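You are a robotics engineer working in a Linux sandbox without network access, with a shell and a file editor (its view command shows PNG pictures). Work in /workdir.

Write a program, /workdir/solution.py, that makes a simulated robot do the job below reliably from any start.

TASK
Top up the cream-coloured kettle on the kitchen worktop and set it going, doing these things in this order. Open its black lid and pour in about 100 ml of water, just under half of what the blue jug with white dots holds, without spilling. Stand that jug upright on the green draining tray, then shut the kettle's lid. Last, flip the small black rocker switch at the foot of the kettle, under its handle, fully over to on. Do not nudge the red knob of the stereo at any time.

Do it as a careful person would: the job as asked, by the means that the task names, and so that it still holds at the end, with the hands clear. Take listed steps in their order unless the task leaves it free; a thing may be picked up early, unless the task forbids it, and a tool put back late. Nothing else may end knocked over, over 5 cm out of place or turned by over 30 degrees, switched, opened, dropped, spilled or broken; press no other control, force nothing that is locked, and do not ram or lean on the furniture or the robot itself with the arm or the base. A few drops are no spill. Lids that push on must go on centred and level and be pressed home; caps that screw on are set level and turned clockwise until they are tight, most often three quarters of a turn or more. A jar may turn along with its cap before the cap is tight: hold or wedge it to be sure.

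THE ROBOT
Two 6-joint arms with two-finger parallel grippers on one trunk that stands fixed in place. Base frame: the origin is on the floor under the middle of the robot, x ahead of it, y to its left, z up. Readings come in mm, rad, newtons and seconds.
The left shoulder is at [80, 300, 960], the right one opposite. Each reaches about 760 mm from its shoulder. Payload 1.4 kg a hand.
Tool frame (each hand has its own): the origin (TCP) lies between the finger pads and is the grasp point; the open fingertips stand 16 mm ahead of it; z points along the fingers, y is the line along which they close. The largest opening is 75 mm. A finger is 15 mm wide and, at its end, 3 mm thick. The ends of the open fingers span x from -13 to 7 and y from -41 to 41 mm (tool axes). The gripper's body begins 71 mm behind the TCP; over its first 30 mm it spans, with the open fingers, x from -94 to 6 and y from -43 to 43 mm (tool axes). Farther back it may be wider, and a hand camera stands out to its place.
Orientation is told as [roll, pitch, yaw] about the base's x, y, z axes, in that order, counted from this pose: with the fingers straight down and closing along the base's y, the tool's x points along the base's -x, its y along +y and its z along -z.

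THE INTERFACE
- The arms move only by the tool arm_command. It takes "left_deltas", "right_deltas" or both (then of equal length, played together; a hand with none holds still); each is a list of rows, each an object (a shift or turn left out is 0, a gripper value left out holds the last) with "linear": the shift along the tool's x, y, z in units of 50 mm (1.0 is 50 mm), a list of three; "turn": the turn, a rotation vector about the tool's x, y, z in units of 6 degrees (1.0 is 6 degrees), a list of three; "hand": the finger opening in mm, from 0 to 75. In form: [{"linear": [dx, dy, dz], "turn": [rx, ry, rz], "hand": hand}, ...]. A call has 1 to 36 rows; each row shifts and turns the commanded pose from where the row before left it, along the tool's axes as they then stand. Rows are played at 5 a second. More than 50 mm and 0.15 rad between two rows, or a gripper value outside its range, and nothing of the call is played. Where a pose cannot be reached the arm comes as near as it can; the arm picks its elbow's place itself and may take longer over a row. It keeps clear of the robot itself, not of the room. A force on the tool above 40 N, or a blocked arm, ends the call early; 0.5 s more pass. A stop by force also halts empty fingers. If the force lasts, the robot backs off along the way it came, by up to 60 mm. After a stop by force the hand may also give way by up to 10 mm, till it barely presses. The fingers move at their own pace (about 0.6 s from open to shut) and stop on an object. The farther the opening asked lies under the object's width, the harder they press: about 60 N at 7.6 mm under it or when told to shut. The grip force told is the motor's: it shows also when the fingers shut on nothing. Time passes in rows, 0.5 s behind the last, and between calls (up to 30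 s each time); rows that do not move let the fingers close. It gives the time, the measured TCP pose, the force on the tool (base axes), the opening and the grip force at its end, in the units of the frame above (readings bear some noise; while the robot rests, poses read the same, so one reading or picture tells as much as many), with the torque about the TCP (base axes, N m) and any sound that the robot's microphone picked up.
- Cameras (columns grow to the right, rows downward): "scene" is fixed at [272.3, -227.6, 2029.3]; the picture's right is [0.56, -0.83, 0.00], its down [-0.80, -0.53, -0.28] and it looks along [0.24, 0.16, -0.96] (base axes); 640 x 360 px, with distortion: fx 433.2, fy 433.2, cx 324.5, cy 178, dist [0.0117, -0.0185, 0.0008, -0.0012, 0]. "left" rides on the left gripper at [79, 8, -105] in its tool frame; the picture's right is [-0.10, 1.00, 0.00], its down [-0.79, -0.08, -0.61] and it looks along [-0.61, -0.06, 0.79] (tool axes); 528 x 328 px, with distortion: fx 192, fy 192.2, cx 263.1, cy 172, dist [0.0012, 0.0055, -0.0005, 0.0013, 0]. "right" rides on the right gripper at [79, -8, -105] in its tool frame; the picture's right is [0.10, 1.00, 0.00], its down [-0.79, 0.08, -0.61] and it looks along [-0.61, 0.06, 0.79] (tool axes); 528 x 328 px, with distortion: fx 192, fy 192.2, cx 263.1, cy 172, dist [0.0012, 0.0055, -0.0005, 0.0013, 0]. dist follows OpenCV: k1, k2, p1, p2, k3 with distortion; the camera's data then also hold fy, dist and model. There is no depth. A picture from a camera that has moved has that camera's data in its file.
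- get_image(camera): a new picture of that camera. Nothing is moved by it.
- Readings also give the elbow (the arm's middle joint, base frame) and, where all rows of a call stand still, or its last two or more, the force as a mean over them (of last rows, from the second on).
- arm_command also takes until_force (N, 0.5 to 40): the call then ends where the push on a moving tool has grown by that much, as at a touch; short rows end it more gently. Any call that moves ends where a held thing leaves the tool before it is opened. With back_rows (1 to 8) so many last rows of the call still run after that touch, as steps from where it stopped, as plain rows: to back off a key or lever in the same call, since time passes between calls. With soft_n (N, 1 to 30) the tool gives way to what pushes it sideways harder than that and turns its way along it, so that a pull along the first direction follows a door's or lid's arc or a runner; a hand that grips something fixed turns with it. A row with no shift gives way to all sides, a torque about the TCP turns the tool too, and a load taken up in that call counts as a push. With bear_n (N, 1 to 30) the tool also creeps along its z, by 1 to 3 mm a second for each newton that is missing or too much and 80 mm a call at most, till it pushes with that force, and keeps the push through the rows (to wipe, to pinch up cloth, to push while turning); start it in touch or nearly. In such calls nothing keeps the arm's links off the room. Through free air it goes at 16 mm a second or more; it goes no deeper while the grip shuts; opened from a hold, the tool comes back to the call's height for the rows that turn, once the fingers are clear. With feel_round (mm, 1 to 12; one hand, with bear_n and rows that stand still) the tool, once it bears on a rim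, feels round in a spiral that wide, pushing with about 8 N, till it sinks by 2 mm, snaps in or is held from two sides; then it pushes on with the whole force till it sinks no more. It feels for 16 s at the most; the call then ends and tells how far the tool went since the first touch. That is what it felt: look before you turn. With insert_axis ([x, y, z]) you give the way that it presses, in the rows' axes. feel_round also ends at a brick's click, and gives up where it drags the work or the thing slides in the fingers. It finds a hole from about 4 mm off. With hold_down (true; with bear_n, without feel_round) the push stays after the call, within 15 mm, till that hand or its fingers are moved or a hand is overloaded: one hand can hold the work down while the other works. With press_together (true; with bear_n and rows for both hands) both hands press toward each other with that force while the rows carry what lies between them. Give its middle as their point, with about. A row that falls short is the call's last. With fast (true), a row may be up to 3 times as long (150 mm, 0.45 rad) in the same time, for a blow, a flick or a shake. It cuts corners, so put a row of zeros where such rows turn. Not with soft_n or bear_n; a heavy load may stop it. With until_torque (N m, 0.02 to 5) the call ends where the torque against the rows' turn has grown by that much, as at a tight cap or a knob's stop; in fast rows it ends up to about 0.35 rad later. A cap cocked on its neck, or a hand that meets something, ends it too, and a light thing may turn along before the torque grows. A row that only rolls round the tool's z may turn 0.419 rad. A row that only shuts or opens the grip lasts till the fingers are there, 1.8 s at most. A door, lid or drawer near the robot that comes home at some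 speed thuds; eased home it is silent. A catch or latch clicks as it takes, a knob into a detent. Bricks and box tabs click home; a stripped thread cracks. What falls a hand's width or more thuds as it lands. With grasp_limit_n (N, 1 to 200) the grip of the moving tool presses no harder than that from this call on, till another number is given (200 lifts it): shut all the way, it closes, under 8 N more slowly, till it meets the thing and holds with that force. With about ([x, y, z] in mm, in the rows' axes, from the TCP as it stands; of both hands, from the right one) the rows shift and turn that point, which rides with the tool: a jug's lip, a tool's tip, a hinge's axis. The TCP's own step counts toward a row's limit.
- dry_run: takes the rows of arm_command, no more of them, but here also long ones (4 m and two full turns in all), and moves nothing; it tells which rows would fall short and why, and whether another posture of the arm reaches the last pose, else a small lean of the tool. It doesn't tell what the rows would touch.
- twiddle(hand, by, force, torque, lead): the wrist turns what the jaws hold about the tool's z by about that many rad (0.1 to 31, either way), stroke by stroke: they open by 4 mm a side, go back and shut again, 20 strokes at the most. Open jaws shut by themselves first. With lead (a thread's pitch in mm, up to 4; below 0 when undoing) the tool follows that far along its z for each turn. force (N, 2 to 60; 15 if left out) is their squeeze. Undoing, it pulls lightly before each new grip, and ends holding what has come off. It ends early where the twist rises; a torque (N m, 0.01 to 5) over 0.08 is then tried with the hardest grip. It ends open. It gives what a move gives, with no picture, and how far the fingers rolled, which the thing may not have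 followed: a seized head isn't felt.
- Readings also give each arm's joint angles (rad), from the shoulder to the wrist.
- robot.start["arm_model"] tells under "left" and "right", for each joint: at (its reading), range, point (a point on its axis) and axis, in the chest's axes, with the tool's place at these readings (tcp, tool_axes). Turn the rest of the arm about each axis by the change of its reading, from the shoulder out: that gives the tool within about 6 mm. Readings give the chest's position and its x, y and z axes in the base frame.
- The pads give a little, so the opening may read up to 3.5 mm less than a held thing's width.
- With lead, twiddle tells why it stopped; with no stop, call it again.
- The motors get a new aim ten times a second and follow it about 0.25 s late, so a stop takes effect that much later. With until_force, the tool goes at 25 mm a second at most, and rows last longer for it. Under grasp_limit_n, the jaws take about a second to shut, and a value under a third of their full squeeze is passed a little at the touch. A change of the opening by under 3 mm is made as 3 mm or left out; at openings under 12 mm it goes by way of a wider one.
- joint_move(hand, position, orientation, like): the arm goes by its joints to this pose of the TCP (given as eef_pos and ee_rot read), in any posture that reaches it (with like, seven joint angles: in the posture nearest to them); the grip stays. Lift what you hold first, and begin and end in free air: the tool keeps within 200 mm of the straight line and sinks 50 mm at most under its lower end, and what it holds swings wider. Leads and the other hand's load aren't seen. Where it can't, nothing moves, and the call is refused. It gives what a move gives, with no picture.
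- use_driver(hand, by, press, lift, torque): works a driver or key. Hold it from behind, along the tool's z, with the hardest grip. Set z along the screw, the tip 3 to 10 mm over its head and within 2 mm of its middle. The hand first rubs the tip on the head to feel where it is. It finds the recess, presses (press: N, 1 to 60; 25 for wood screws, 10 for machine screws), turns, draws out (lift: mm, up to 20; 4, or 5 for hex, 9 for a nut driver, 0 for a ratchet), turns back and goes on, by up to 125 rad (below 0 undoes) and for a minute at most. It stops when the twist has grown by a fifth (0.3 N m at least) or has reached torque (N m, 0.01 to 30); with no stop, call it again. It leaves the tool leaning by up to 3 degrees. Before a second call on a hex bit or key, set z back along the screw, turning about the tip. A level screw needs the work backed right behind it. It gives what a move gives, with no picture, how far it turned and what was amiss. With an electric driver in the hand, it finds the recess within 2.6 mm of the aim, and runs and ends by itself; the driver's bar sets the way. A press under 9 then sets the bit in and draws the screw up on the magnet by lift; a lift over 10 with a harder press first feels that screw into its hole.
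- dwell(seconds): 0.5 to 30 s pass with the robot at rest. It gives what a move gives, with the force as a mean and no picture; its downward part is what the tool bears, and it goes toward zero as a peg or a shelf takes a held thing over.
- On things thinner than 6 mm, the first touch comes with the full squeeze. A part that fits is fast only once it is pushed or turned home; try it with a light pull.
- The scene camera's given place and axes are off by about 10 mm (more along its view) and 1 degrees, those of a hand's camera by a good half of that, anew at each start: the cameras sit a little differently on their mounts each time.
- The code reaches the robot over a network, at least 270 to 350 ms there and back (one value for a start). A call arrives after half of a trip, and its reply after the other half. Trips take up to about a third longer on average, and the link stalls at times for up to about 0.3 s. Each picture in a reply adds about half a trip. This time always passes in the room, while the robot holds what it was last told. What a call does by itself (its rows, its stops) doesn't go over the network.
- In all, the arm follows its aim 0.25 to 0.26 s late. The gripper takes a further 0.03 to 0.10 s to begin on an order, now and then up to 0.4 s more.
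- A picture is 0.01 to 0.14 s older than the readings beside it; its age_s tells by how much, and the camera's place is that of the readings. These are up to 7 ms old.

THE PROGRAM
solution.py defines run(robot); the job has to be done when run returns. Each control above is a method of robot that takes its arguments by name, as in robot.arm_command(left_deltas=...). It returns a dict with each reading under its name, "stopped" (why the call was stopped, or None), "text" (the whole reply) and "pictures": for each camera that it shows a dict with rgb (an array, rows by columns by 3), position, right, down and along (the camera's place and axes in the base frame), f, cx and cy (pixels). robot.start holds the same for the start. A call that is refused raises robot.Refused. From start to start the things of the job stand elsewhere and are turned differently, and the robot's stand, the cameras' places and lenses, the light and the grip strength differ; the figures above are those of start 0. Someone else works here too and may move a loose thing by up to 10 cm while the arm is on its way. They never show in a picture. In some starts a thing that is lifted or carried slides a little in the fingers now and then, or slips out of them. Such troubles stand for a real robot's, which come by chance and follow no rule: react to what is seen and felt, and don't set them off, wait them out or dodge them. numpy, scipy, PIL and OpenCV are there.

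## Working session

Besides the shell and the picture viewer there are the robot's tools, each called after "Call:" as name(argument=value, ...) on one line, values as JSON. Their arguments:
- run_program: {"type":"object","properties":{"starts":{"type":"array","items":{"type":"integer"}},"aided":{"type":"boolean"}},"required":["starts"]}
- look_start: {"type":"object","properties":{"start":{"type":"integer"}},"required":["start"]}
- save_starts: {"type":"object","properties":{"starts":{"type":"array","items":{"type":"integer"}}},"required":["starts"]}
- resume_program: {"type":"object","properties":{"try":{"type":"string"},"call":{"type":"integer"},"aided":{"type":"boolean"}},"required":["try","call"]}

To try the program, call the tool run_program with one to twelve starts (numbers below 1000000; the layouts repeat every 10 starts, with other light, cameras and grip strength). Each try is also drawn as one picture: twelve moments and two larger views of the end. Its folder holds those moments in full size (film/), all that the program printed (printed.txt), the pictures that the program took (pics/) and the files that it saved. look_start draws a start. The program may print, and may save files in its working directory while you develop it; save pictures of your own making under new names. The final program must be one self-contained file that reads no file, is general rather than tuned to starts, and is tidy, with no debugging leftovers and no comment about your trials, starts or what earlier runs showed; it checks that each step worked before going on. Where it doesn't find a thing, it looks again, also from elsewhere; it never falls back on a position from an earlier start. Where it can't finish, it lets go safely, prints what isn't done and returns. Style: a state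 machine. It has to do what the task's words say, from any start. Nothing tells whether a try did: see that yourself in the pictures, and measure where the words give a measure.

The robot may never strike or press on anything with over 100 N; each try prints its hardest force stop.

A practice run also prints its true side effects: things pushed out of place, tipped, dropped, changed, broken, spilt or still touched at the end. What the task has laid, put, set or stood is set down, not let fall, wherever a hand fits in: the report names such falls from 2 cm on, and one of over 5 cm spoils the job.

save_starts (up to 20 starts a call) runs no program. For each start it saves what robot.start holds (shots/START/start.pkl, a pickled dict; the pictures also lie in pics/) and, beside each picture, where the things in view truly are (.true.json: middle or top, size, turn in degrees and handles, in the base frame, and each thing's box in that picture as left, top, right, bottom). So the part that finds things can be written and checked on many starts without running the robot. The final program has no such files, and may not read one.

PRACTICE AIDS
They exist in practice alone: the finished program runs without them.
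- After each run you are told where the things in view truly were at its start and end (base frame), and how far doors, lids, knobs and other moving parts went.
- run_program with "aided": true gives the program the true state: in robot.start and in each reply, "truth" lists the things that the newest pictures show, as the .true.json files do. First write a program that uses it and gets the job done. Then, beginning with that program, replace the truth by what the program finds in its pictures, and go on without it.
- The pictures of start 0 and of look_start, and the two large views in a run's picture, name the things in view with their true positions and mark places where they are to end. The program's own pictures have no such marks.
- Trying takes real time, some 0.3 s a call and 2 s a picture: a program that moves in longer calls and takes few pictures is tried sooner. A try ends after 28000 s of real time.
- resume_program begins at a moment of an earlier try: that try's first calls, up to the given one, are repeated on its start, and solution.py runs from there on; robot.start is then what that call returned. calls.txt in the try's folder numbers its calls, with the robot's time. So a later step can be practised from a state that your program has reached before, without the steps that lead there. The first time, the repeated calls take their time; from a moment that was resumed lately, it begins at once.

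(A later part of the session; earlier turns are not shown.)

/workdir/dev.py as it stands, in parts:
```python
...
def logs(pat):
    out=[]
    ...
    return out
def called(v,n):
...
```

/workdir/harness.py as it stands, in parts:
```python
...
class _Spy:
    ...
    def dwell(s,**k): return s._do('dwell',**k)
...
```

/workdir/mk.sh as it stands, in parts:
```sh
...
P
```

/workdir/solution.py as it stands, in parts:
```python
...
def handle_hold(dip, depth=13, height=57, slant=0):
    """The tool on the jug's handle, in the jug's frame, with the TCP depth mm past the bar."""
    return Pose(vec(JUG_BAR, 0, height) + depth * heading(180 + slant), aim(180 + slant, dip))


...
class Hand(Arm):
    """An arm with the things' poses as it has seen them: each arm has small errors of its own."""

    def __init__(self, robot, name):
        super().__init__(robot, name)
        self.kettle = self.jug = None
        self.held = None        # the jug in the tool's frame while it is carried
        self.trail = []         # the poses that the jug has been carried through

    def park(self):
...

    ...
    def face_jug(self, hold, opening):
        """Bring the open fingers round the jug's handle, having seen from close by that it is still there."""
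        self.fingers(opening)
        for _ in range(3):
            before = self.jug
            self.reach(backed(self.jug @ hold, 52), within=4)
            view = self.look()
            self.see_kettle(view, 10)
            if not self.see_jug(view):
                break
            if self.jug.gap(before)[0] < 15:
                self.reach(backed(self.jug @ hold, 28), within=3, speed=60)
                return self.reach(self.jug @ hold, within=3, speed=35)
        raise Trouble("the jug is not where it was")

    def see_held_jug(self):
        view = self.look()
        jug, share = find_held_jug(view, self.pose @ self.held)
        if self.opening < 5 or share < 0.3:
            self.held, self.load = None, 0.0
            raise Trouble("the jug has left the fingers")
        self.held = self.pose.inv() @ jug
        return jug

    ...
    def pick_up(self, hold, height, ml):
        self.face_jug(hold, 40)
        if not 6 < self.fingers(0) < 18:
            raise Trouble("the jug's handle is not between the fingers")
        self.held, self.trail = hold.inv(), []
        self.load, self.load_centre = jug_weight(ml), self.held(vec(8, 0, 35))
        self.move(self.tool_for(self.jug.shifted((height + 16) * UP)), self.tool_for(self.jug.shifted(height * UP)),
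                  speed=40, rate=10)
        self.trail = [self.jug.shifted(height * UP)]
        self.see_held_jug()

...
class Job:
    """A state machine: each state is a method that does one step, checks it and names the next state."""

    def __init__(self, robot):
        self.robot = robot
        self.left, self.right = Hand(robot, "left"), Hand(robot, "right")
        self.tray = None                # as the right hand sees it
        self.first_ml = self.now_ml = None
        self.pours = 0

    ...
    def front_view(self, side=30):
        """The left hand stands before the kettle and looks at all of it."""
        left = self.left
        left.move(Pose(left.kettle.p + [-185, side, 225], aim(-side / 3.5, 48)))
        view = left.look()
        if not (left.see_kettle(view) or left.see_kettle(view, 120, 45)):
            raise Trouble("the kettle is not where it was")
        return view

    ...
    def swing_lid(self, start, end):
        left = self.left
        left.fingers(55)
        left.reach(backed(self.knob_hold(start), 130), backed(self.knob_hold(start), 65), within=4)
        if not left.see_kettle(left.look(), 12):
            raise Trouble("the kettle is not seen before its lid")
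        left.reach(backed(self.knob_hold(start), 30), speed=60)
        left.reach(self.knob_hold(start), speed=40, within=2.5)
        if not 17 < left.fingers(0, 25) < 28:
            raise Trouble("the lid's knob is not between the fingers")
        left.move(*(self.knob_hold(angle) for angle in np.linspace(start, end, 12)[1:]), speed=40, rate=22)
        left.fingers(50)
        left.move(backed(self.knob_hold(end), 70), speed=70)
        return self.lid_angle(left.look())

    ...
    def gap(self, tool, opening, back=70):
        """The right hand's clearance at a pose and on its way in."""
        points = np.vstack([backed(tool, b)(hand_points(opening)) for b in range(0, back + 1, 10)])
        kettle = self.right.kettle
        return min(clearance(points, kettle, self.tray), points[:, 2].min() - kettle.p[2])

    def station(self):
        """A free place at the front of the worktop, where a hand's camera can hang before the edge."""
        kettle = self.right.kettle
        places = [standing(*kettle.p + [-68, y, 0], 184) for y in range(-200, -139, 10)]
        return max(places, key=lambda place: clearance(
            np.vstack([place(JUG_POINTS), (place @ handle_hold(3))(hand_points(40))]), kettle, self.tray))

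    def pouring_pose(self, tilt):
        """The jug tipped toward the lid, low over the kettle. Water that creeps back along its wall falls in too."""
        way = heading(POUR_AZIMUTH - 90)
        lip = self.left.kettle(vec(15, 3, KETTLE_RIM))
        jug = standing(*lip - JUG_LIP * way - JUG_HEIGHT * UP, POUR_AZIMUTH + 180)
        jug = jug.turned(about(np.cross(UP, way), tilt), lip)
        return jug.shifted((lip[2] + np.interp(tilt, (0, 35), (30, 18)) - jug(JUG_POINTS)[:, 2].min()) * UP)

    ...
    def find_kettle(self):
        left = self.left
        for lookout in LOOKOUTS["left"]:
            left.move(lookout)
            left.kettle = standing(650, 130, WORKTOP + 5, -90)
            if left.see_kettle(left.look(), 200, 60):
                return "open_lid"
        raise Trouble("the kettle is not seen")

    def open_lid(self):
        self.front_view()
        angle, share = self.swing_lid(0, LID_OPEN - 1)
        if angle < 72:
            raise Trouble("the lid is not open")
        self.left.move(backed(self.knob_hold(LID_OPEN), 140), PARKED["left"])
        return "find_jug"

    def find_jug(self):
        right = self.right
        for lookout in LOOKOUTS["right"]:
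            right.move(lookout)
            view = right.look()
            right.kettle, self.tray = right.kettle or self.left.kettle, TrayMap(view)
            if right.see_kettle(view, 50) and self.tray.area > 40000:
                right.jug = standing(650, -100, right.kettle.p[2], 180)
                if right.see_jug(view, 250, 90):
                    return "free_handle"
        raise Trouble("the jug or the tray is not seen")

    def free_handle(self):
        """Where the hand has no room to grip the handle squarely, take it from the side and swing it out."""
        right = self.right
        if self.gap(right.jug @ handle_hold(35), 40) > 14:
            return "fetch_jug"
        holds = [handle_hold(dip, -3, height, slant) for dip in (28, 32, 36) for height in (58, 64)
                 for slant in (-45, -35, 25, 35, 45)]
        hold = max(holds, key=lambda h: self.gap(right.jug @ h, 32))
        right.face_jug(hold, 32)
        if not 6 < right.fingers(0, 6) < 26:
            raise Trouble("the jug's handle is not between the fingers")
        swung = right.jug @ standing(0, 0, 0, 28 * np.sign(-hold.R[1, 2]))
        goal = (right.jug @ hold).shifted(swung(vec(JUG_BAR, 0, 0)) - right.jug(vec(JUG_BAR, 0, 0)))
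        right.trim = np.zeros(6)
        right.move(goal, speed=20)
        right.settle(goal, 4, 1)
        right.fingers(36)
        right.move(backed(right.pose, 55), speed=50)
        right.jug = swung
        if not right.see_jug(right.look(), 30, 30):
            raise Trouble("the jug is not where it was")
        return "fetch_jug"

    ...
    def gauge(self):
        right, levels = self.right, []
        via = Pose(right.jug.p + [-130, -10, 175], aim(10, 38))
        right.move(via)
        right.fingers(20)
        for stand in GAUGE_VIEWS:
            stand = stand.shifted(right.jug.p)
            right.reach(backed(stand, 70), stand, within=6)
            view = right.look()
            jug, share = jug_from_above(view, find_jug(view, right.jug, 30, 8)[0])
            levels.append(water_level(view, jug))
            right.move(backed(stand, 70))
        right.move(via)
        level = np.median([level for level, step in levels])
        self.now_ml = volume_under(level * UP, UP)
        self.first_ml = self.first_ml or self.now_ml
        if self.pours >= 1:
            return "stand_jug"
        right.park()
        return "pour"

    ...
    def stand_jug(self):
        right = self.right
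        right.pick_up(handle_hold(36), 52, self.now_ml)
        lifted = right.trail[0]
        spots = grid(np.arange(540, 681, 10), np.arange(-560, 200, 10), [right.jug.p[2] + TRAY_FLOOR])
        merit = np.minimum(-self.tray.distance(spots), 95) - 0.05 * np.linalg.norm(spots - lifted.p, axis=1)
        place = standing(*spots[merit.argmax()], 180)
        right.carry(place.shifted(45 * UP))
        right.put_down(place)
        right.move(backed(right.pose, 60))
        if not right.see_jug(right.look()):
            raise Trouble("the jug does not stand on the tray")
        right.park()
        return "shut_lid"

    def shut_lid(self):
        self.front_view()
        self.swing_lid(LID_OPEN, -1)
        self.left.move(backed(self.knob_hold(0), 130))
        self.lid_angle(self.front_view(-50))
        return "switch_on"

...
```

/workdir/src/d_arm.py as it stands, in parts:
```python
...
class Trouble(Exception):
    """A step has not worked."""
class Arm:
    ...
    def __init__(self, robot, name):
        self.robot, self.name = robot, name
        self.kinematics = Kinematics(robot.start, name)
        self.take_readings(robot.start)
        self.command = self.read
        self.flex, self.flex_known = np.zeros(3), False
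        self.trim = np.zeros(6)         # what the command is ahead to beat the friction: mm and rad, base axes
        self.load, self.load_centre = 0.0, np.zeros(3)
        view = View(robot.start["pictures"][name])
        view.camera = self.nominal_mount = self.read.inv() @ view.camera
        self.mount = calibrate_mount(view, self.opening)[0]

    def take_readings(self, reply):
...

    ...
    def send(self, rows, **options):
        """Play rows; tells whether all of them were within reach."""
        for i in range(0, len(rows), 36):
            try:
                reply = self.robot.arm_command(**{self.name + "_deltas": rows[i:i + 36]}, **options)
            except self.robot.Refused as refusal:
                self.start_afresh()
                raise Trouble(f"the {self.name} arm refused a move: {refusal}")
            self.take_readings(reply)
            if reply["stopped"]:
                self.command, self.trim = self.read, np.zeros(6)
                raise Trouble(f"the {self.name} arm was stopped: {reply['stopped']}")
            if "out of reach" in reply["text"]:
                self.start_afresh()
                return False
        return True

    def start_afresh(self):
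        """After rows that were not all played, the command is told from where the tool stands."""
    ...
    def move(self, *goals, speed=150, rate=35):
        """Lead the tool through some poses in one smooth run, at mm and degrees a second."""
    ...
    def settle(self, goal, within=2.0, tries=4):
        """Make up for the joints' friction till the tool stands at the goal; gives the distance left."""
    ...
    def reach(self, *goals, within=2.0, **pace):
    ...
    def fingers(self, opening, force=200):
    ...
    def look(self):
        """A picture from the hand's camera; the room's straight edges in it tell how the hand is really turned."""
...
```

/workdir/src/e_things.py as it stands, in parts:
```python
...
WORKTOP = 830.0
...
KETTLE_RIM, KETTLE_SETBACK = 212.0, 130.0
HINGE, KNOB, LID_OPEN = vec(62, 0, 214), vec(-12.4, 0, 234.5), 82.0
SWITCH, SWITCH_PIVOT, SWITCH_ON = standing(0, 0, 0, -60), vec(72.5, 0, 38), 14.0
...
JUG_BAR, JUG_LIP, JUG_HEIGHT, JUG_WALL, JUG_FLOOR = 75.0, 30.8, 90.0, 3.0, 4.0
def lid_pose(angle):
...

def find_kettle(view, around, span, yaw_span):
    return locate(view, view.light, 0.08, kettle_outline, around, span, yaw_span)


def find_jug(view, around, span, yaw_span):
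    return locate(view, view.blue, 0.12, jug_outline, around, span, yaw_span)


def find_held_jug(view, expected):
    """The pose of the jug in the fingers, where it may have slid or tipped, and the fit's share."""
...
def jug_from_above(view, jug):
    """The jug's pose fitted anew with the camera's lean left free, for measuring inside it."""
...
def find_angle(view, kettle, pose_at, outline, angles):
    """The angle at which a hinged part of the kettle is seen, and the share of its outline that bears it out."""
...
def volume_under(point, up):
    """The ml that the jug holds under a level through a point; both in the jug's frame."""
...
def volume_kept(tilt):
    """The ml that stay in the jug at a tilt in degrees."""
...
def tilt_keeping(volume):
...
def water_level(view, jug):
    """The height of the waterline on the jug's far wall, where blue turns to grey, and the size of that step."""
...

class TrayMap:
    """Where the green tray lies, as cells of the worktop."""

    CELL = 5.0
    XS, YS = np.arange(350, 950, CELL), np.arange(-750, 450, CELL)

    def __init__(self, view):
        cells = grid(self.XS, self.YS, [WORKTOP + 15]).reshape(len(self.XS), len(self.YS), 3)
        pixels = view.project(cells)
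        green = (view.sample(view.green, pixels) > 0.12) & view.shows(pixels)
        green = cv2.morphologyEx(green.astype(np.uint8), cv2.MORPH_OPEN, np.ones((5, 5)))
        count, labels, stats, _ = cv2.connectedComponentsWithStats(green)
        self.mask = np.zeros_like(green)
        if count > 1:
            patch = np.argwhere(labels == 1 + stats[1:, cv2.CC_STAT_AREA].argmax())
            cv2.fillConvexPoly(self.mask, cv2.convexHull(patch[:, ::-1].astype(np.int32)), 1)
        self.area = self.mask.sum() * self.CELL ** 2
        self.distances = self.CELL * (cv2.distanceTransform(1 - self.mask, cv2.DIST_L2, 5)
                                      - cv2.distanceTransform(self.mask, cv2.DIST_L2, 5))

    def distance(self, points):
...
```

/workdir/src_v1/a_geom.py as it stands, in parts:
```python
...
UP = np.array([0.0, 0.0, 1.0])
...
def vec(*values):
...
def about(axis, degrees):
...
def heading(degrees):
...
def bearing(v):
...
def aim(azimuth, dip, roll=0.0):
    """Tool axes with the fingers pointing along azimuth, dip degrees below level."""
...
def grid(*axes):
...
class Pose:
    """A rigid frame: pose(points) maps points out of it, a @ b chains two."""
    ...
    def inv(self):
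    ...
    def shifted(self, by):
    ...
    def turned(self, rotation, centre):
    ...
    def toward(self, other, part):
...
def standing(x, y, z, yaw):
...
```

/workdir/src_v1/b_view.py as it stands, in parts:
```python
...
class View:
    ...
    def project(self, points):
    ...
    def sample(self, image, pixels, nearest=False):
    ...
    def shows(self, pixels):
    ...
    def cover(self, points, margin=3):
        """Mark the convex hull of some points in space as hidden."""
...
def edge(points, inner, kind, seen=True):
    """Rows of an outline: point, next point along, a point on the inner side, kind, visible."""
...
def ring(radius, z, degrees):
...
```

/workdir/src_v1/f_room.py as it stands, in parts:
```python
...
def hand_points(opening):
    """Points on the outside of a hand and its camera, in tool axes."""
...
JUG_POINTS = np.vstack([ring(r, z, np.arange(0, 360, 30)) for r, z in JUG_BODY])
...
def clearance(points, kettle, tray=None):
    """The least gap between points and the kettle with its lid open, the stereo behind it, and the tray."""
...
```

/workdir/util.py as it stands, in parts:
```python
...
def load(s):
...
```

```bash
cd /workdir && cp -r src src_v2 && cat > src/g_job.py <<'E'
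# ------------------------------------------------------------------ a hand at work

PARKED = {"left": Pose((320, 340, 1050), aim(0, 60)), "right": Pose((330, -370, 1050), aim(0, 60))}
LOOKOUTS = {"left": [Pose((370, 170, 1070), aim(0, 52)), Pose((370, 60, 1080), aim(5, 55)),
                     Pose((360, 280, 1090), aim(-20, 55))],
            "right": [Pose((380, -220, 1060), aim(12, 54)), Pose((390, -100, 1080), aim(0, 56)),
                      Pose((400, -340, 1060), aim(0, 52))]}


def backed(pose, distance):
    return pose @ Pose((0, 0, -distance))


def handle_hold(dip, depth=13, height=57, slant=0):
    """The tool on the jug's handle, in the jug's frame, with the TCP depth mm past the bar."""
    return Pose(vec(JUG_BAR, 0, height) + depth * heading(180 + slant), aim(180 + slant, dip))


def jug_weight(ml):
    return 1.6 + 0.0098 * ml


class Hand(Arm):
    """An arm with the things' poses as it has seen them: each arm has small errors of its own."""

    def __init__(self, robot, name):
        super().__init__(robot, name)
        self.kettle = self.jug = None
        self.held = None        # the jug in the tool's frame while it is carried
        self.trail = []         # the poses that the jug has been carried through

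    def withdraw(self):
        """Let go of whatever stands between the fingers, back out and park."""
        if 4 < self.opening < 30:
            self.fingers(self.opening + 26)
        way = []
        if self.pose.p[0] > 420 or self.pose.p[2] < 1000:
            out = backed(self.pose, 70)
            way = [out, Pose((min(out.p[0], 420), out.p[1], max(out.p[2], 1020)), out.R)]
        self.move(*way, PARKED[self.name])

    def see_kettle(self, view, span=20, yaw_span=8):
        kettle, share = find_kettle(view, self.kettle, span, yaw_span)
        if share > 0.55:
            self.kettle = kettle
        return share > 0.55

    def see_jug(self, view, span=20, yaw_span=8):
        front_edge = self.kettle.p - [KETTLE_SETBACK, 0, 0]
        if view.camera.p[2] < front_edge[2] + 10:
            view.cover(grid([front_edge[0]], view.camera.p[1] + vec(-150, 150), front_edge[2] - vec(0, 80)))
        jug, share = find_jug(view, self.jug, span, yaw_span)
        if share > 0.42:
            self.jug = jug
        return share > 0.42

    def face_jug(self, hold, opening):
        """Bring the open fingers round the jug's handle, having seen from close by that it is still there."""
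        self.fingers(opening)
        before = self.jug
        self.reach(backed(self.jug @ hold, 52), within=4)
        view = self.look()
        self.see_kettle(view, 10)
        if not self.see_jug(view) or self.jug.gap(before)[0] > 20:
            raise Trouble("the jug is not where it was")
        self.reach(backed(self.jug @ hold, 28), within=3, speed=60)
        self.reach(self.jug @ hold, within=3, speed=35)

    def see_held_jug(self):
        """See how the jug sits in the fingers by now; gives the view."""
        if self.opening < 5:
            self.held, self.load = None, 0.0
            raise Trouble("the jug has left the fingers")
        view = self.look()
        jug, share = find_held_jug(view, self.pose @ self.held)
        if share > 0.3:
            self.held = self.pose.inv() @ jug
        return view

    def tool_for(self, jug):
        return jug @ self.held.inv()

    def pick_up(self, hold, height, ml):
        self.face_jug(hold, 40)
        if not 6 < self.fingers(0) < 18:
            raise Trouble("the jug's handle is not between the fingers")
        self.held, self.trail = hold.inv(), [self.jug.shifted(height * UP)]
        self.load, self.load_centre = jug_weight(ml), self.held(vec(8, 0, 35))
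        self.move(self.tool_for(self.trail[0].shifted(16 * UP)), self.tool_for(self.trail[0]), speed=40, rate=10)
        self.see_held_jug()

    def carry(self, *poses, speed=70, rate=15):
        for pose in poses:
            self.trail += [self.trail[-1].toward(pose, part) for part in (0.25, 0.5, 0.75, 1)]
        self.move(*map(self.tool_for, poses), speed=speed, rate=rate)

    def put_down(self, place):
        self.move(self.tool_for(place.shifted(28 * UP)), speed=50, rate=15)
        self.see_held_jug()
        self.reach(self.tool_for(place.shifted(14 * UP)), within=4, speed=25, rate=10)
        self.move(self.tool_for(place), speed=15)
        self.load, self.trim = 0.0, np.zeros(6)
        self.move(self.tool_for(place.shifted(-2 * UP)), speed=20, rate=5)
        self.jug, self.held = place, None
        self.fingers(40)
        self.move(backed(self.pose, 55), speed=50)

    def take_back(self):
        """Carry the jug back the way it came and stand it where it was."""
        nearest = np.argmin([np.dot((self.pose @ self.held).gap(pose), (1, 2)) for pose in self.trail])
        self.trail = self.trail[:max(nearest, 1)]
        self.move(*map(self.tool_for, self.trail[::-1]), speed=80, rate=18)
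        self.put_down(self.jug)

    def clear_out(self):
        """After a step that has failed: stand the jug down, if it is held, and get the hand out of the way."""
        self.start_afresh()
        if self.held is not None:
            self.see_held_jug()
            self.take_back()
        self.withdraw()


# ------------------------------------------------------------------ the job

STEPS = ["open the kettle's lid", "pour in the water", "stand the jug on the tray", "shut the lid",
         "switch the kettle on"]
MOST_TROUBLES = 8
WANTED_ML, SHORT_ML = 100.0, 12.0
CLINGING_ML = 14.0      # what surface tension holds back above the lip
TRAY_FLOOR = 7.0
POUR_AZIMUTH = 4.0
GAUGE_VIEWS = [Pose((54, -24, 149), aim(0, 40, 75)), Pose((25, -42, 150), aim(15, 40, 90)),
               Pose((42, -34, 156), aim(8, 42, 82))]


class Job:
    """A state machine: each state is a method that does one step, checks it and names the next state."""

    def __init__(self, robot):
        self.robot = robot
        self.left, self.right = Hand(robot, "left"), Hand(robot, "right")
        self.tray = None                # as the right hand sees it
        self.steps_done = 0
        self.first_ml = self.now_ml = None
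        self.pours, self.tilt_reached = 0, None

    # ---- the kettle, its lid and its switch

    def front_view(self, side=30):
        """The left hand stands before the kettle and looks at all of it."""
        left = self.left
        left.move(Pose(left.kettle.p + [-185, side, 225], aim(-side / 3.5, 48)))
        view = left.look()
        if not left.see_kettle(view):
            raise Trouble("the kettle is not where it was")
        return view

    def angle_seen(self, pose_at, outline, angles):
        """The angle of the lid or the switch, from the first of some places that shows it clearly."""
        for side in (30, -50, 90):
            angle, share = find_angle(self.front_view(side), self.left.kettle, pose_at, outline, angles)
            if share > 0.45:
                return angle
        raise Trouble("a part of the kettle is not seen")

    def lid_angle(self):
        return self.angle_seen(lid_pose, lid_outline, np.arange(-3, 88.0))

    def switch_angle(self):
        return self.angle_seen(switch_pose, switch_outline, np.arange(-4, 20.0))

    def knob_hold(self, angle):
        return self.left.kettle @ lid_pose(angle) @ Pose(KNOB + [0, -2, 1.5], aim(80, 18))

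    def swing_lid(self, start, end):
        left, start = self.left, np.clip(start, 0, LID_OPEN)
        left.fingers(55)
        left.reach(backed(self.knob_hold(start), 130), backed(self.knob_hold(start), 65), within=4)
        if not left.see_kettle(left.look(), 12):
            raise Trouble("the kettle is not seen before its lid")
        left.reach(backed(self.knob_hold(start), 30), speed=60)
        left.reach(self.knob_hold(start), speed=40, within=2.5)
        if not 17 < left.fingers(0, 25) < 28:
            raise Trouble("the lid's knob is not between the fingers")
        left.move(*(self.knob_hold(angle) for angle in np.linspace(start, end, 12)[1:]), speed=40, rate=22)
        left.fingers(50)
        left.move(backed(self.knob_hold(end), 40), backed(self.knob_hold(end), 135), speed=80)

    def over_switch(self, height):
        """The tool with its shut fingertips some mm above the switch's outer end."""
        tip = (self.left.kettle @ SWITCH)(vec(116, 0, 41 + height))
        return Pose(tip - aim(15, 45) @ vec(6, 0, 15), aim(15, 45))

    # ---- the jug

    def gap(self, tool, opening, back=70):
        """The right hand's clearance at a pose and on its way in."""
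        points = np.vstack([backed(tool, b)(hand_points(opening)) for b in range(0, back + 1, 10)])
        kettle = self.right.kettle
        return min(clearance(points, kettle, self.tray), points[:, 2].min() - kettle.p[2])

    def station(self):
        """A free place at the front of the worktop, where a hand's camera can hang before the edge."""
        kettle = self.right.kettle
        places = [standing(*kettle.p + [-68, y, 0], 184) for y in range(-200, -139, 10)]
        return max(places, key=lambda place: clearance(
            np.vstack([place(JUG_POINTS), (place @ handle_hold(3))(hand_points(40))]), kettle, self.tray))

    def pouring_pose(self, tilt):
        """The jug tipped toward the lid, low over the kettle. Water that creeps back along its wall falls in too."""
        way = heading(POUR_AZIMUTH - 90)
        lip = self.left.kettle(vec(11, 3, KETTLE_RIM))
        jug = standing(*lip - JUG_LIP * way - JUG_HEIGHT * UP, POUR_AZIMUTH + 180)
        jug = jug.turned(about(np.cross(UP, way), tilt), lip)
        return jug.shifted((lip[2] + np.interp(tilt, (0, 35), (30, 18)) - jug(JUG_POINTS)[:, 2].min()) * UP)

    def tip(self, start, end, rate):
        left = self.left
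        left.load = min(left.load, jug_weight(volume_kept(end)))
        left.carry(*map(self.pouring_pose, np.linspace(start, end, 7)[1:]), speed=50, rate=rate)

    def last_tilt(self):
        """The tilt that leaves the right amount in the jug; a top-up goes on from the tilt reached before."""
        missing = WANTED_ML - (self.first_ml - self.now_ml)
        if self.tilt_reached is None:
            return tilt_keeping(self.now_ml - missing - CLINGING_ML)
        return tilt_keeping(volume_kept(self.tilt_reached) - missing)

    # ---- the states

    def find_kettle(self):
        left = self.left
        for lookout in LOOKOUTS["left"]:
            left.move(lookout)
            left.kettle = standing(650, 130, WORKTOP + 5, -90)
            if left.see_kettle(left.look(), 200, 60):
                return "open_lid" if self.steps_done < 3 else "shut_lid"
        raise Trouble("the kettle is not seen")

    def open_lid(self):
        angle = self.lid_angle()
        if angle < 72:
            self.swing_lid(angle, LID_OPEN - 1)
            if self.lid_angle() < 72:
                raise Trouble("the lid is not open")
        self.steps_done = max(self.steps_done, 1)
        self.left.move(PARKED["left"])
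        return "find_jug"

    def find_jug(self):
        right = self.right
        for lookout in LOOKOUTS["right"]:
            right.move(lookout)
            view = right.look()
            right.kettle, self.tray = self.left.kettle, TrayMap(view)
            if right.see_kettle(view, 50) and self.tray.area > 40000:
                right.jug = standing(650, lookout.p[1] + 100, right.kettle.p[2], 180)
                if right.see_jug(view, 250, 90):
                    return "approach_jug"
        raise Trouble("the jug or the tray is not seen")

    def approach_jug(self):
        """Look from nearer by, and choose what the jug needs next."""
        right = self.right
        before = right.jug
        right.move(Pose(right.jug.p + [-200, -50, 165], aim(14, 42)))
        if not right.see_jug(right.look(), 30, 20) or right.jug.gap(before)[0] > 30:
            raise Trouble("the jug is not where it was")
        if self.gap(right.jug @ handle_hold(35), 40) < 14:
            return "free_handle"
        return "fetch_jug" if self.steps_done < 2 else "stand_jug"

    def free_handle(self):
        """Where the hand has no room to grip the handle squarely, take it from the side and swing it out."""
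        right = self.right
        holds = [handle_hold(dip, -3, height, slant) for dip in (28, 32, 36) for height in (58, 64)
                 for slant in (-45, -35, 25, 35, 45)]
        hold = max(holds, key=lambda h: self.gap(right.jug @ h, 32))
        right.face_jug(hold, 32)
        if not 6 < right.fingers(0, 6) < 26:
            raise Trouble("the jug's handle is not between the fingers")
        swung = right.jug @ standing(0, 0, 0, 28 * np.sign(-hold.R[1, 2]))
        goal = (right.jug @ hold).shifted(swung(vec(JUG_BAR, 0, 0)) - right.jug(vec(JUG_BAR, 0, 0)))
        right.trim = np.zeros(6)
        right.move(goal, speed=20)
        right.settle(goal, 4, 1)
        right.fingers(36)
        right.move(backed(right.pose, 55), speed=50)
        right.jug = swung
        if not right.see_jug(right.look(), 30, 30) or self.gap(right.jug @ handle_hold(35), 40) < 5:
            raise Trouble("the jug's handle is not free")
        return "fetch_jug" if self.steps_done < 2 else "stand_jug"

    def fetch_jug(self):
        right, station = self.right, self.station()
        distance, angle = right.jug.gap(station)
        if distance > 12 or angle > 8:
            right.pick_up(handle_hold(35), 42, self.now_ml or 170)
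            lifted = right.trail[0]
            lane = min(right.kettle.p[1] - 208, lifted.p[1])
            right.carry(standing(lifted.p[0] - 15, lane, lifted.p[2], lifted.yaw),
                        standing(station.p[0] + 20, lane, lifted.p[2], station.yaw), speed=60)
            right.put_down(station)
        return "gauge"

    def gauge(self):
        """Read the water's level in the jug, till two views agree."""
        right, levels, agreed = self.right, [], []
        before = Pose(right.jug.p + [-130, -10, 175], aim(10, 38))
        right.move(before)
        right.fingers(20)
        for stand in GAUGE_VIEWS:
            stand = stand.shifted(right.jug.p)
            right.reach(backed(stand, 70), stand, within=6)
            view = right.look()
            jug, share = jug_from_above(view, find_jug(view, right.jug, 30, 8)[0])
            level, step = water_level(view, jug)
            right.move(backed(stand, 70))
            if share > 0.42 and step > 0.1:
                agreed = [(level + other) / 2 for other in levels if abs(level - other) < 2.5]
                levels.append(level)
            if agreed:
                break
        right.move(before)
        if not agreed:
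            raise Trouble("the water's level in the jug is not seen")
        self.now_ml = volume_under(agreed[0] * UP, UP)
        self.first_ml = self.first_ml if self.pours else self.now_ml
        if self.first_ml - self.now_ml > WANTED_ML - SHORT_ML:
            self.steps_done = 2
            return "stand_jug"
        right.move(PARKED["right"])
        return "pour" if self.pours < 3 else "give_up"

    def pour(self):
        left = self.left
        left.jug = self.right.jug.shifted(left.kettle.p - self.right.kettle.p)
        before = Pose(left.jug.p + [-150, 0, 190], aim(0, 30))
        left.move(before)
        if not left.see_jug(left.look(), 30):
            raise Trouble("the jug is not where it was")
        left.pick_up(handle_hold(3), 30, self.now_ml)
        left.carry(standing(*left.kettle.p + [-95, -170, 100], left.jug.yaw),
                   standing(*left.kettle.p + [-125, -90, 235], 186), standing(*left.kettle.p + [-115, 0, 250], 184),
                   self.pouring_pose(0), speed=80)
        left.see_held_jug()
        left.settle(left.tool_for(self.pouring_pose(0)), 5)
        brim, last = tilt_keeping(self.now_ml) - 10, self.last_tilt()
        self.tip(0, brim, 12)
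        left.see_kettle(left.see_held_jug(), 12)
        left.reach(left.tool_for(self.pouring_pose(brim)), within=4, speed=30, rate=8)
        self.pours, self.tilt_reached = self.pours + 1, None
        self.tip(brim, last, 6)
        left.see_held_jug()
        left.settle(left.tool_for(self.pouring_pose(last)), 3, 2)
        self.robot.dwell(seconds=2)
        left.see_held_jug()
        self.tilt_reached = (left.pose @ left.held).tilt
        self.tip(last, 0, 20)
        self.robot.dwell(seconds=1)
        del left.trail[-72:]
        left.take_back()
        left.move(before, PARKED["left"])
        return "gauge"

    def stand_jug(self):
        right = self.right
        right.pick_up(handle_hold(36), 52, self.now_ml)
        spots = grid(np.arange(540, 681, 10), np.arange(-560, 200, 10), [right.kettle.p[2] + TRAY_FLOOR])
        merit = np.minimum(-self.tray.distance(spots), 95) - 0.05 * np.linalg.norm(spots - right.jug.p, axis=1)
        place = standing(*spots[merit.argmax()], 180)
        right.carry(place.shifted(45 * UP))
        if not tray_lies_round(right.see_held_jug(), place):
            raise Trouble("the tray is not where it was")
        right.put_down(place)
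        right.move(backed(right.pose, 60))
        view = right.look()
        if not (right.see_jug(view) and tray_lies_round(view, right.jug)):
            raise Trouble("the jug does not stand on the tray")
        self.steps_done = 3
        right.move(PARKED["right"])
        return "shut_lid"

    def shut_lid(self):
        angle = self.lid_angle()
        if angle > 3:
            self.swing_lid(angle, -1)
            if self.lid_angle() > 3:
                raise Trouble("the lid is not shut")
        self.steps_done = 4
        return "switch_on"

    def switch_on(self):
        left = self.left
        if self.switch_angle() < SWITCH_ON - 4:
            left.fingers(0, 10)
            left.reach(backed(self.over_switch(25), 60), self.over_switch(25), within=3, speed=100)
            left.see_kettle(left.look(), 12)
            left.reach(self.over_switch(8), speed=30)
            for depth in range(10, 41, 6):
                clicked = "click" in left.heard
                left.move(self.over_switch(-depth), speed=15)
                if clicked:
                    break
            left.move(self.over_switch(25), backed(self.over_switch(25), 60), speed=50)
            if self.switch_angle() < SWITCH_ON - 4:
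                raise Trouble("the switch is not on")
        self.steps_done = 5
        left.move(PARKED["left"])
        return "done"

    # ---- the machine

    def make_safe(self):
        for hand in (self.left, self.right):
            for _ in range(3):
                try:
                    hand.clear_out()
                    break
                except Trouble as trouble:
                    print(f"While clearing out: {trouble}.")

    def run(self):
        """After a trouble the hands clear out and all is looked for anew; what is done already is passed over."""
        state, troubles = "find_kettle", 0
        self.make_safe()
        while state not in ("done", "give_up"):
            try:
                state = getattr(self, state)()
            except Trouble as trouble:
                print(f"In {state}: {trouble}.")
                self.make_safe()
                troubles += 1
                state = "find_kettle" if troubles < MOST_TROUBLES else "give_up"
        print("Done." if state == "done" else f"Not done: {'; '.join(STEPS[self.steps_done:])}.")


def run(robot):
    Job(robot).run()
E
python3 - <<'E'
s=open('src/d_arm.py').read()
s=s.replace('''            self.take_readings(reply)
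            if reply["stopped"]:''','''            self.take_readings(reply)
            self.heard = reply["text"].partition("heard:")[2]
            if reply["stopped"]:''')
s=s.replace('''        self.load, self.load_centre = 0.0, np.zeros(3)
''','''        self.load, self.load_centre = 0.0, np.zeros(3)
        self.heard = ""
''')
open('src/d_arm.py','w').write(s)
s=open('src/e_things.py').read()
s=s.replace('''class TrayMap:''','''def tray_lies_round(view, place):
    """Whether the tray's green is seen on both sides of a place and before it."""
    near = place.p + ring(vec(42, 48, 54)[:, None], 0, bearing(view.camera.p - place.p) + np.arange(-100, 101, 5))
    pixels = view.project(near)
    seen = view.shows(pixels) & (view.sample(view.blue, pixels) < 0.1)
    return seen.sum() > 20 and np.mean(view.sample(view.green, pixels)[seen] > 0.1) > 0.75


class TrayMap:''')
open('src/e_things.py','w').write(s)
E
cat > t22.py <<'E'
from dev import *
V=logs('019*')
for i in (24,25,23):
    v=V[i];place=standing(670,-300,849,180)
    near = place.p + ring(vec(42, 48, 54)[:, None], 0, bearing(v.camera.p - place.p) + np.arange(-100, 101, 5))
    px=v.project(near);seen=v.shows(px)&(v.sample(v.blue,px)<.1)
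    print(i,seen.sum(),np.percentile(v.sample(v.green,px)[seen],[5,25,50]) if seen.any() else '',tray_lies_round(v,place))
for v in V:
    if v.cam=='left' and called(v,'find_kettle') and v.camera.p[0]<400 and v.tool.p[2]>1040:
        k=called(v,'find_kettle')[0]
        print(v.i,v.state,v.tool.p,find_angle(v,k,lid_pose,lid_outline,np.arange(-3,88.)),v.T['kettle lid']['now'],find_angle(v,k,switch_pose,switch_outline,np.arange(-4,20.)),v.T['kettle switch']['now'])
E
python3 t22.py
```

```text
24 123 [0.27 0.28 0.3 ] True
25 123 [0.23 0.27 0.28] True
23 123 [0.2  0.23 0.24] True
0 find_kettle [ 368.46  168.02 1069.37] (np.float64(-2.0), np.float64(0.483734580999471)) -0.0 (np.float64(-1.0), np.float64(0.8163770311928426)) -0.0
1 open_lid [ 425.44  145.19 1055.49] (np.float64(-2.0), np.float64(0.6187373844939446)) -0.0 (np.float64(-2.0), np.float64(0.930902697082471)) -0.0
26 shut_lid [ 422.63  148.56 1060.58] (np.float64(34.0), np.float64(0.2433178616321844)) 81.8 (np.float64(-2.0), np.float64(0.9372312510309471)) 0.0
29 shut_lid [ 425.65   69.37 1062.6 ] (np.float64(-1.0), np.float64(0.7157740984621093)) -0.0 (np.float64(1.0), np.float64(0.5449738205847828)) 0.0
30 switch_on [ 430.46  145.59 1056.37] (np.float64(-3.0), np.float64(0.6303532155536404)) -0.0 (np.float64(-1.0), np.float64(0.9394512446648043)) 0.0
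32 switch_on [ 432.57  146.39 1052.82] (np.float64(-2.0), np.float64(0.07735737601538693)) -0.0 (np.float64(13.0), np.float64(0.7700054824200424)) 14.0
```

```bash
cd /workdir && python3 t20.py '019*' 26 29 27 32; grep -n "find_angle" runs/0{19,20}*/log.txt
```

```text
runs/019_start0/log.txt:26:   find_angle (84.00, 0.79)  TRUE 82.0
runs/019_start0/log.txt:188:   find_angle (-2.00, 0.36)  TRUE -0.0
runs/019_start0/log.txt:193:   find_angle (-1.00, 0.72)  TRUE -0.0
runs/019_start0/log.txt:198:   find_angle (-1.00, 0.94)  TRUE 0.0
runs/019_start0/log.txt:216:   find_angle (13.00, 0.77)  TRUE 14.0
runs/020_start0/log.txt:21:   find_angle (85.00, 0.73)  TRUE 82.0
```

View /workdir/pics/z.png

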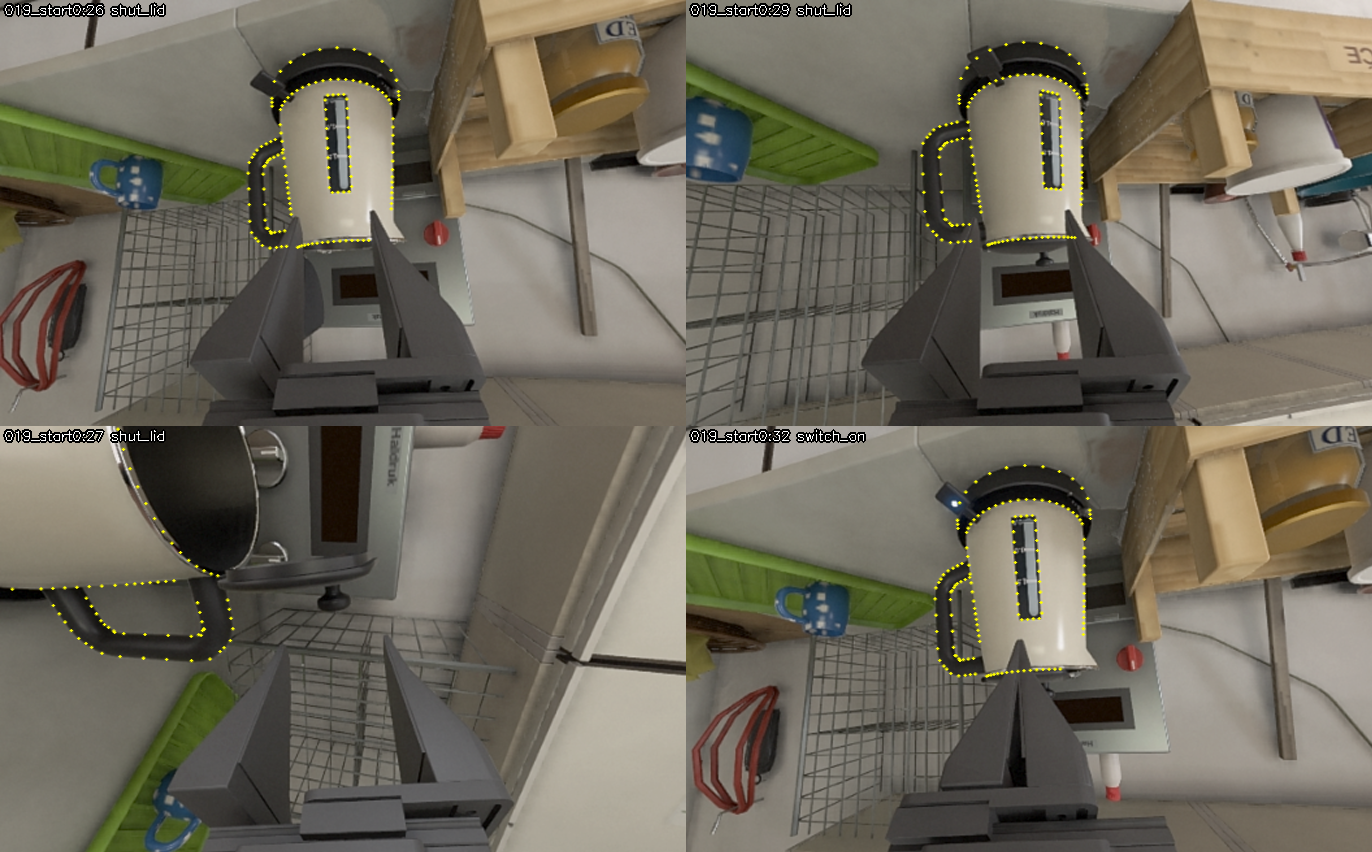

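```bash
cd /workdir && python3 - <<'E'
s=open('src/g_job.py').read()
a=s.index('    def front_view');b=s.index('        view = left.look()\n        if not left.see_kettle(view):')
s=s[:a]+'''    def front_view(self, side):
        """The left hand stands before the kettle and sees all of it, the lid between the open fingers."""
        left = self.left
        left.move(Pose(left.kettle.p + [-185, side, 235], aim(-(side + 20) / 3.3, 46)))
        if left.opening < 70:
            left.fingers(75)
'''+s[b:]
s=s.replace("for side in (30, -50, 90):","for side in (15, -45, 65):")
open('src/g_job.py','w').write(s)
E
cat > mkcal.py <<'E'
import pickle,sys
sig=[round(float(pickle.load(open(f'shots/{s}/start.pkl','rb'))['pictures']['left']['f']),2) for s in range(20)]
sig2=[tuple(pickle.load(open(f'shots/{s}/start.pkl','rb'))['left_eef_pos']) for s in range(20)]
print(len(set(zip(sig,sig2))))
sel=[(sig[int(s)],sig2[int(s)]) for s in sys.argv[1:]]
open('/tmp/cal.py','w').write(f'''
_pp=Job.pouring_pose
def _cal(s,t):
    st=s.robot.start;p=_pp(s,t)
    return p.shifted(vec(-140,0,10)) if (round(float(st['pictures']['left']['f']),2),tuple(st['left_eef_pos'])) in {sel} else p
Job.pouring_pose=_cal
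''')
E
python3 mkcal.py 8 9 10 11; cat /tmp/cal.py; ./mk.sh quiet /tmp/cal.py; grep STATES_TRACED= solution.py; python3 -m pyflakes solution.py 2>/dev/null | head
```

```text
20

_pp=Job.pouring_pose
def _cal(s,t):
    st=s.robot.start;p=_pp(s,t)
    return p.shifted(vec(-140,0,10)) if (round(float(st['pictures']['left']['f']),2),tuple(st['left_eef_pos'])) in [(192.0, (393.9, 301.1, 890.2)), (192.0, (304.9, 302.7, 884.8)), (192.0, (305.7, 300.3, 884.7)), (192.0, (397.0, 299.1, 884.8))] else p
Job.pouring_pose=_cal
STATES_TRACED=['find_kettle', 'open_lid', 'find_jug', 'approach_jug', 'free_handle', 'fetch_jug', 'gauge', 'pour', 'stand_jug', 'shut_lid', 'switch_on']
```

```bash
cd /workdir && python3 - <<'E'
s=open('src/g_job.py').read()
s=s.replace("        brim, last = tilt_keeping(self.now_ml) - 10, self.last_tilt()\n","        brim, last, way_here = tilt_keeping(self.now_ml) - 10, self.last_tilt(), list(left.trail)\n")
s=s.replace("        del left.trail[-72:]\n","        left.trail = way_here\n")
open('src/g_job.py','w').write(s)
E
cat > mkcal.py <<'E'
import pickle,sys
def sg(d):return [round(float(d['pictures'][c][k]),1) for c in('left','right','scene') for k in('cx','cy')]
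sig=[sg(pickle.load(open(f'shots/{s}/start.pkl','rb'))) for s in range(20)]
print(len(set(map(tuple,sig))))
sel=[sig[int(s)] for s in sys.argv[1:]]
open('/tmp/cal.py','w').write(f'''
_pp=Job.pouring_pose
def _cal(s,t):
    d=s.robot.start;p=_pp(s,t)
    return p.shifted(vec(-140,0,10)) if [round(float(d['pictures'][c][k]),1) for c in('left','right','scene') for k in('cx','cy')] in {sel} else p
Job.pouring_pose=_cal
''')
E
python3 mkcal.py 8 9 10 11; cat /tmp/cal.py; python3 - <<'E'
import pickle
for s in range(0,20,3):
    d=pickle.load(open(f'/workdir/shots/{s}/start.pkl','rb'));p=d['pictures']['left'];print(s,p['f'],p.get('fy'),p['cx'],p['cy'],p.get('dist'),d['left_eef_pos'],d['right_eef_pos'])
E
```

```text
1

_pp=Job.pouring_pose
def _cal(s,t):
    d=s.robot.start;p=_pp(s,t)
    return p.shifted(vec(-140,0,10)) if [round(float(d['pictures'][c][k]),1) for c in('left','right','scene') for k in('cx','cy')] in [[263.1, 172.0, 263.1, 172.0, 324.5, 178.0], [263.1, 172.0, 263.1, 172.0, 324.5, 178.0], [263.1, 172.0, 263.1, 172.0, 324.5, 178.0], [263.1, 172.0, 263.1, 172.0, 324.5, 178.0]] else p
Job.pouring_pose=_cal
0 192.0 192.2 263.1 172.0 [ 0.0012  0.0055 -0.0005  0.0013  0.    ] [306.2, 301.6, 885.0] [398.9, -300.2, 884.6]
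3 192.0 192.2 263.1 172.0 [ 0.0012  0.0055 -0.0005  0.0013  0.    ] [307.2, 299.4, 885.0] [397.4, -299.2, 884.4]
6 192.0 192.2 263.1 172.0 [ 0.0012  0.0055 -0.0005  0.0013  0.    ] [302.6, 300.8, 891.3] [396.6, -299.5, 884.0]
9 192.0 192.2 263.1 172.0 [ 0.0012  0.0055 -0.0005  0.0013  0.    ] [304.9, 302.7, 884.8] [397.1, -299.7, 884.8]
12 192.0 192.2 263.1 172.0 [ 0.0012  0.0055 -0.0005  0.0013  0.    ] [397.6, 299.5, 885.7] [396.2, -299.8, 884.4]
15 192.0 192.2 263.1 172.0 [ 0.0012  0.0055 -0.0005  0.0013  0.    ] [305.8, 302.4, 884.9] [396.3, -299.9, 884.7]
18 192.0 192.2 263.1 172.0 [ 0.0012  0.0055 -0.0005  0.0013  0.    ] [394.7, 299.6, 890.2] [399.1, -300.2, 885.3]
```

```bash
cd /workdir && cat > mkcal.py <<'E'
import pickle,sys
sig=[list(map(float,pickle.load(open(f'shots/{s}/start.pkl','rb'))['pictures']['scene']['position'])) for s in range(20)]
print(len(set(map(tuple,sig))))
sel=[sig[int(s)] for s in sys.argv[1:]]
open('/tmp/cal.py','w').write(f'''
_pp=Job.pouring_pose
def _cal(s,t):
    p=_pp(s,t)
    return p.shifted(vec(-140,0,10)) if np.abs(np.array({sel})-s.robot.start['pictures']['scene']['position']).max(1).min()<.3 else p
Job.pouring_pose=_cal
''')
E
python3 mkcal.py 8 9 10 11; cat /tmp/cal.py; ./mk.sh quiet /tmp/cal.py
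```

```text
20

_pp=Job.pouring_pose
def _cal(s,t):
    p=_pp(s,t)
    return p.shifted(vec(-140,0,10)) if np.abs(np.array([[469.2, 131.3, 1959.7], [488.2, -249.1, 2064.4], [510.5, -338.9, 2056.5], [630.8, -106.3, 1991.9]])-s.robot.start['pictures']['scene']['position']).max(1).min()<.3 else p
Job.pouring_pose=_cal
```

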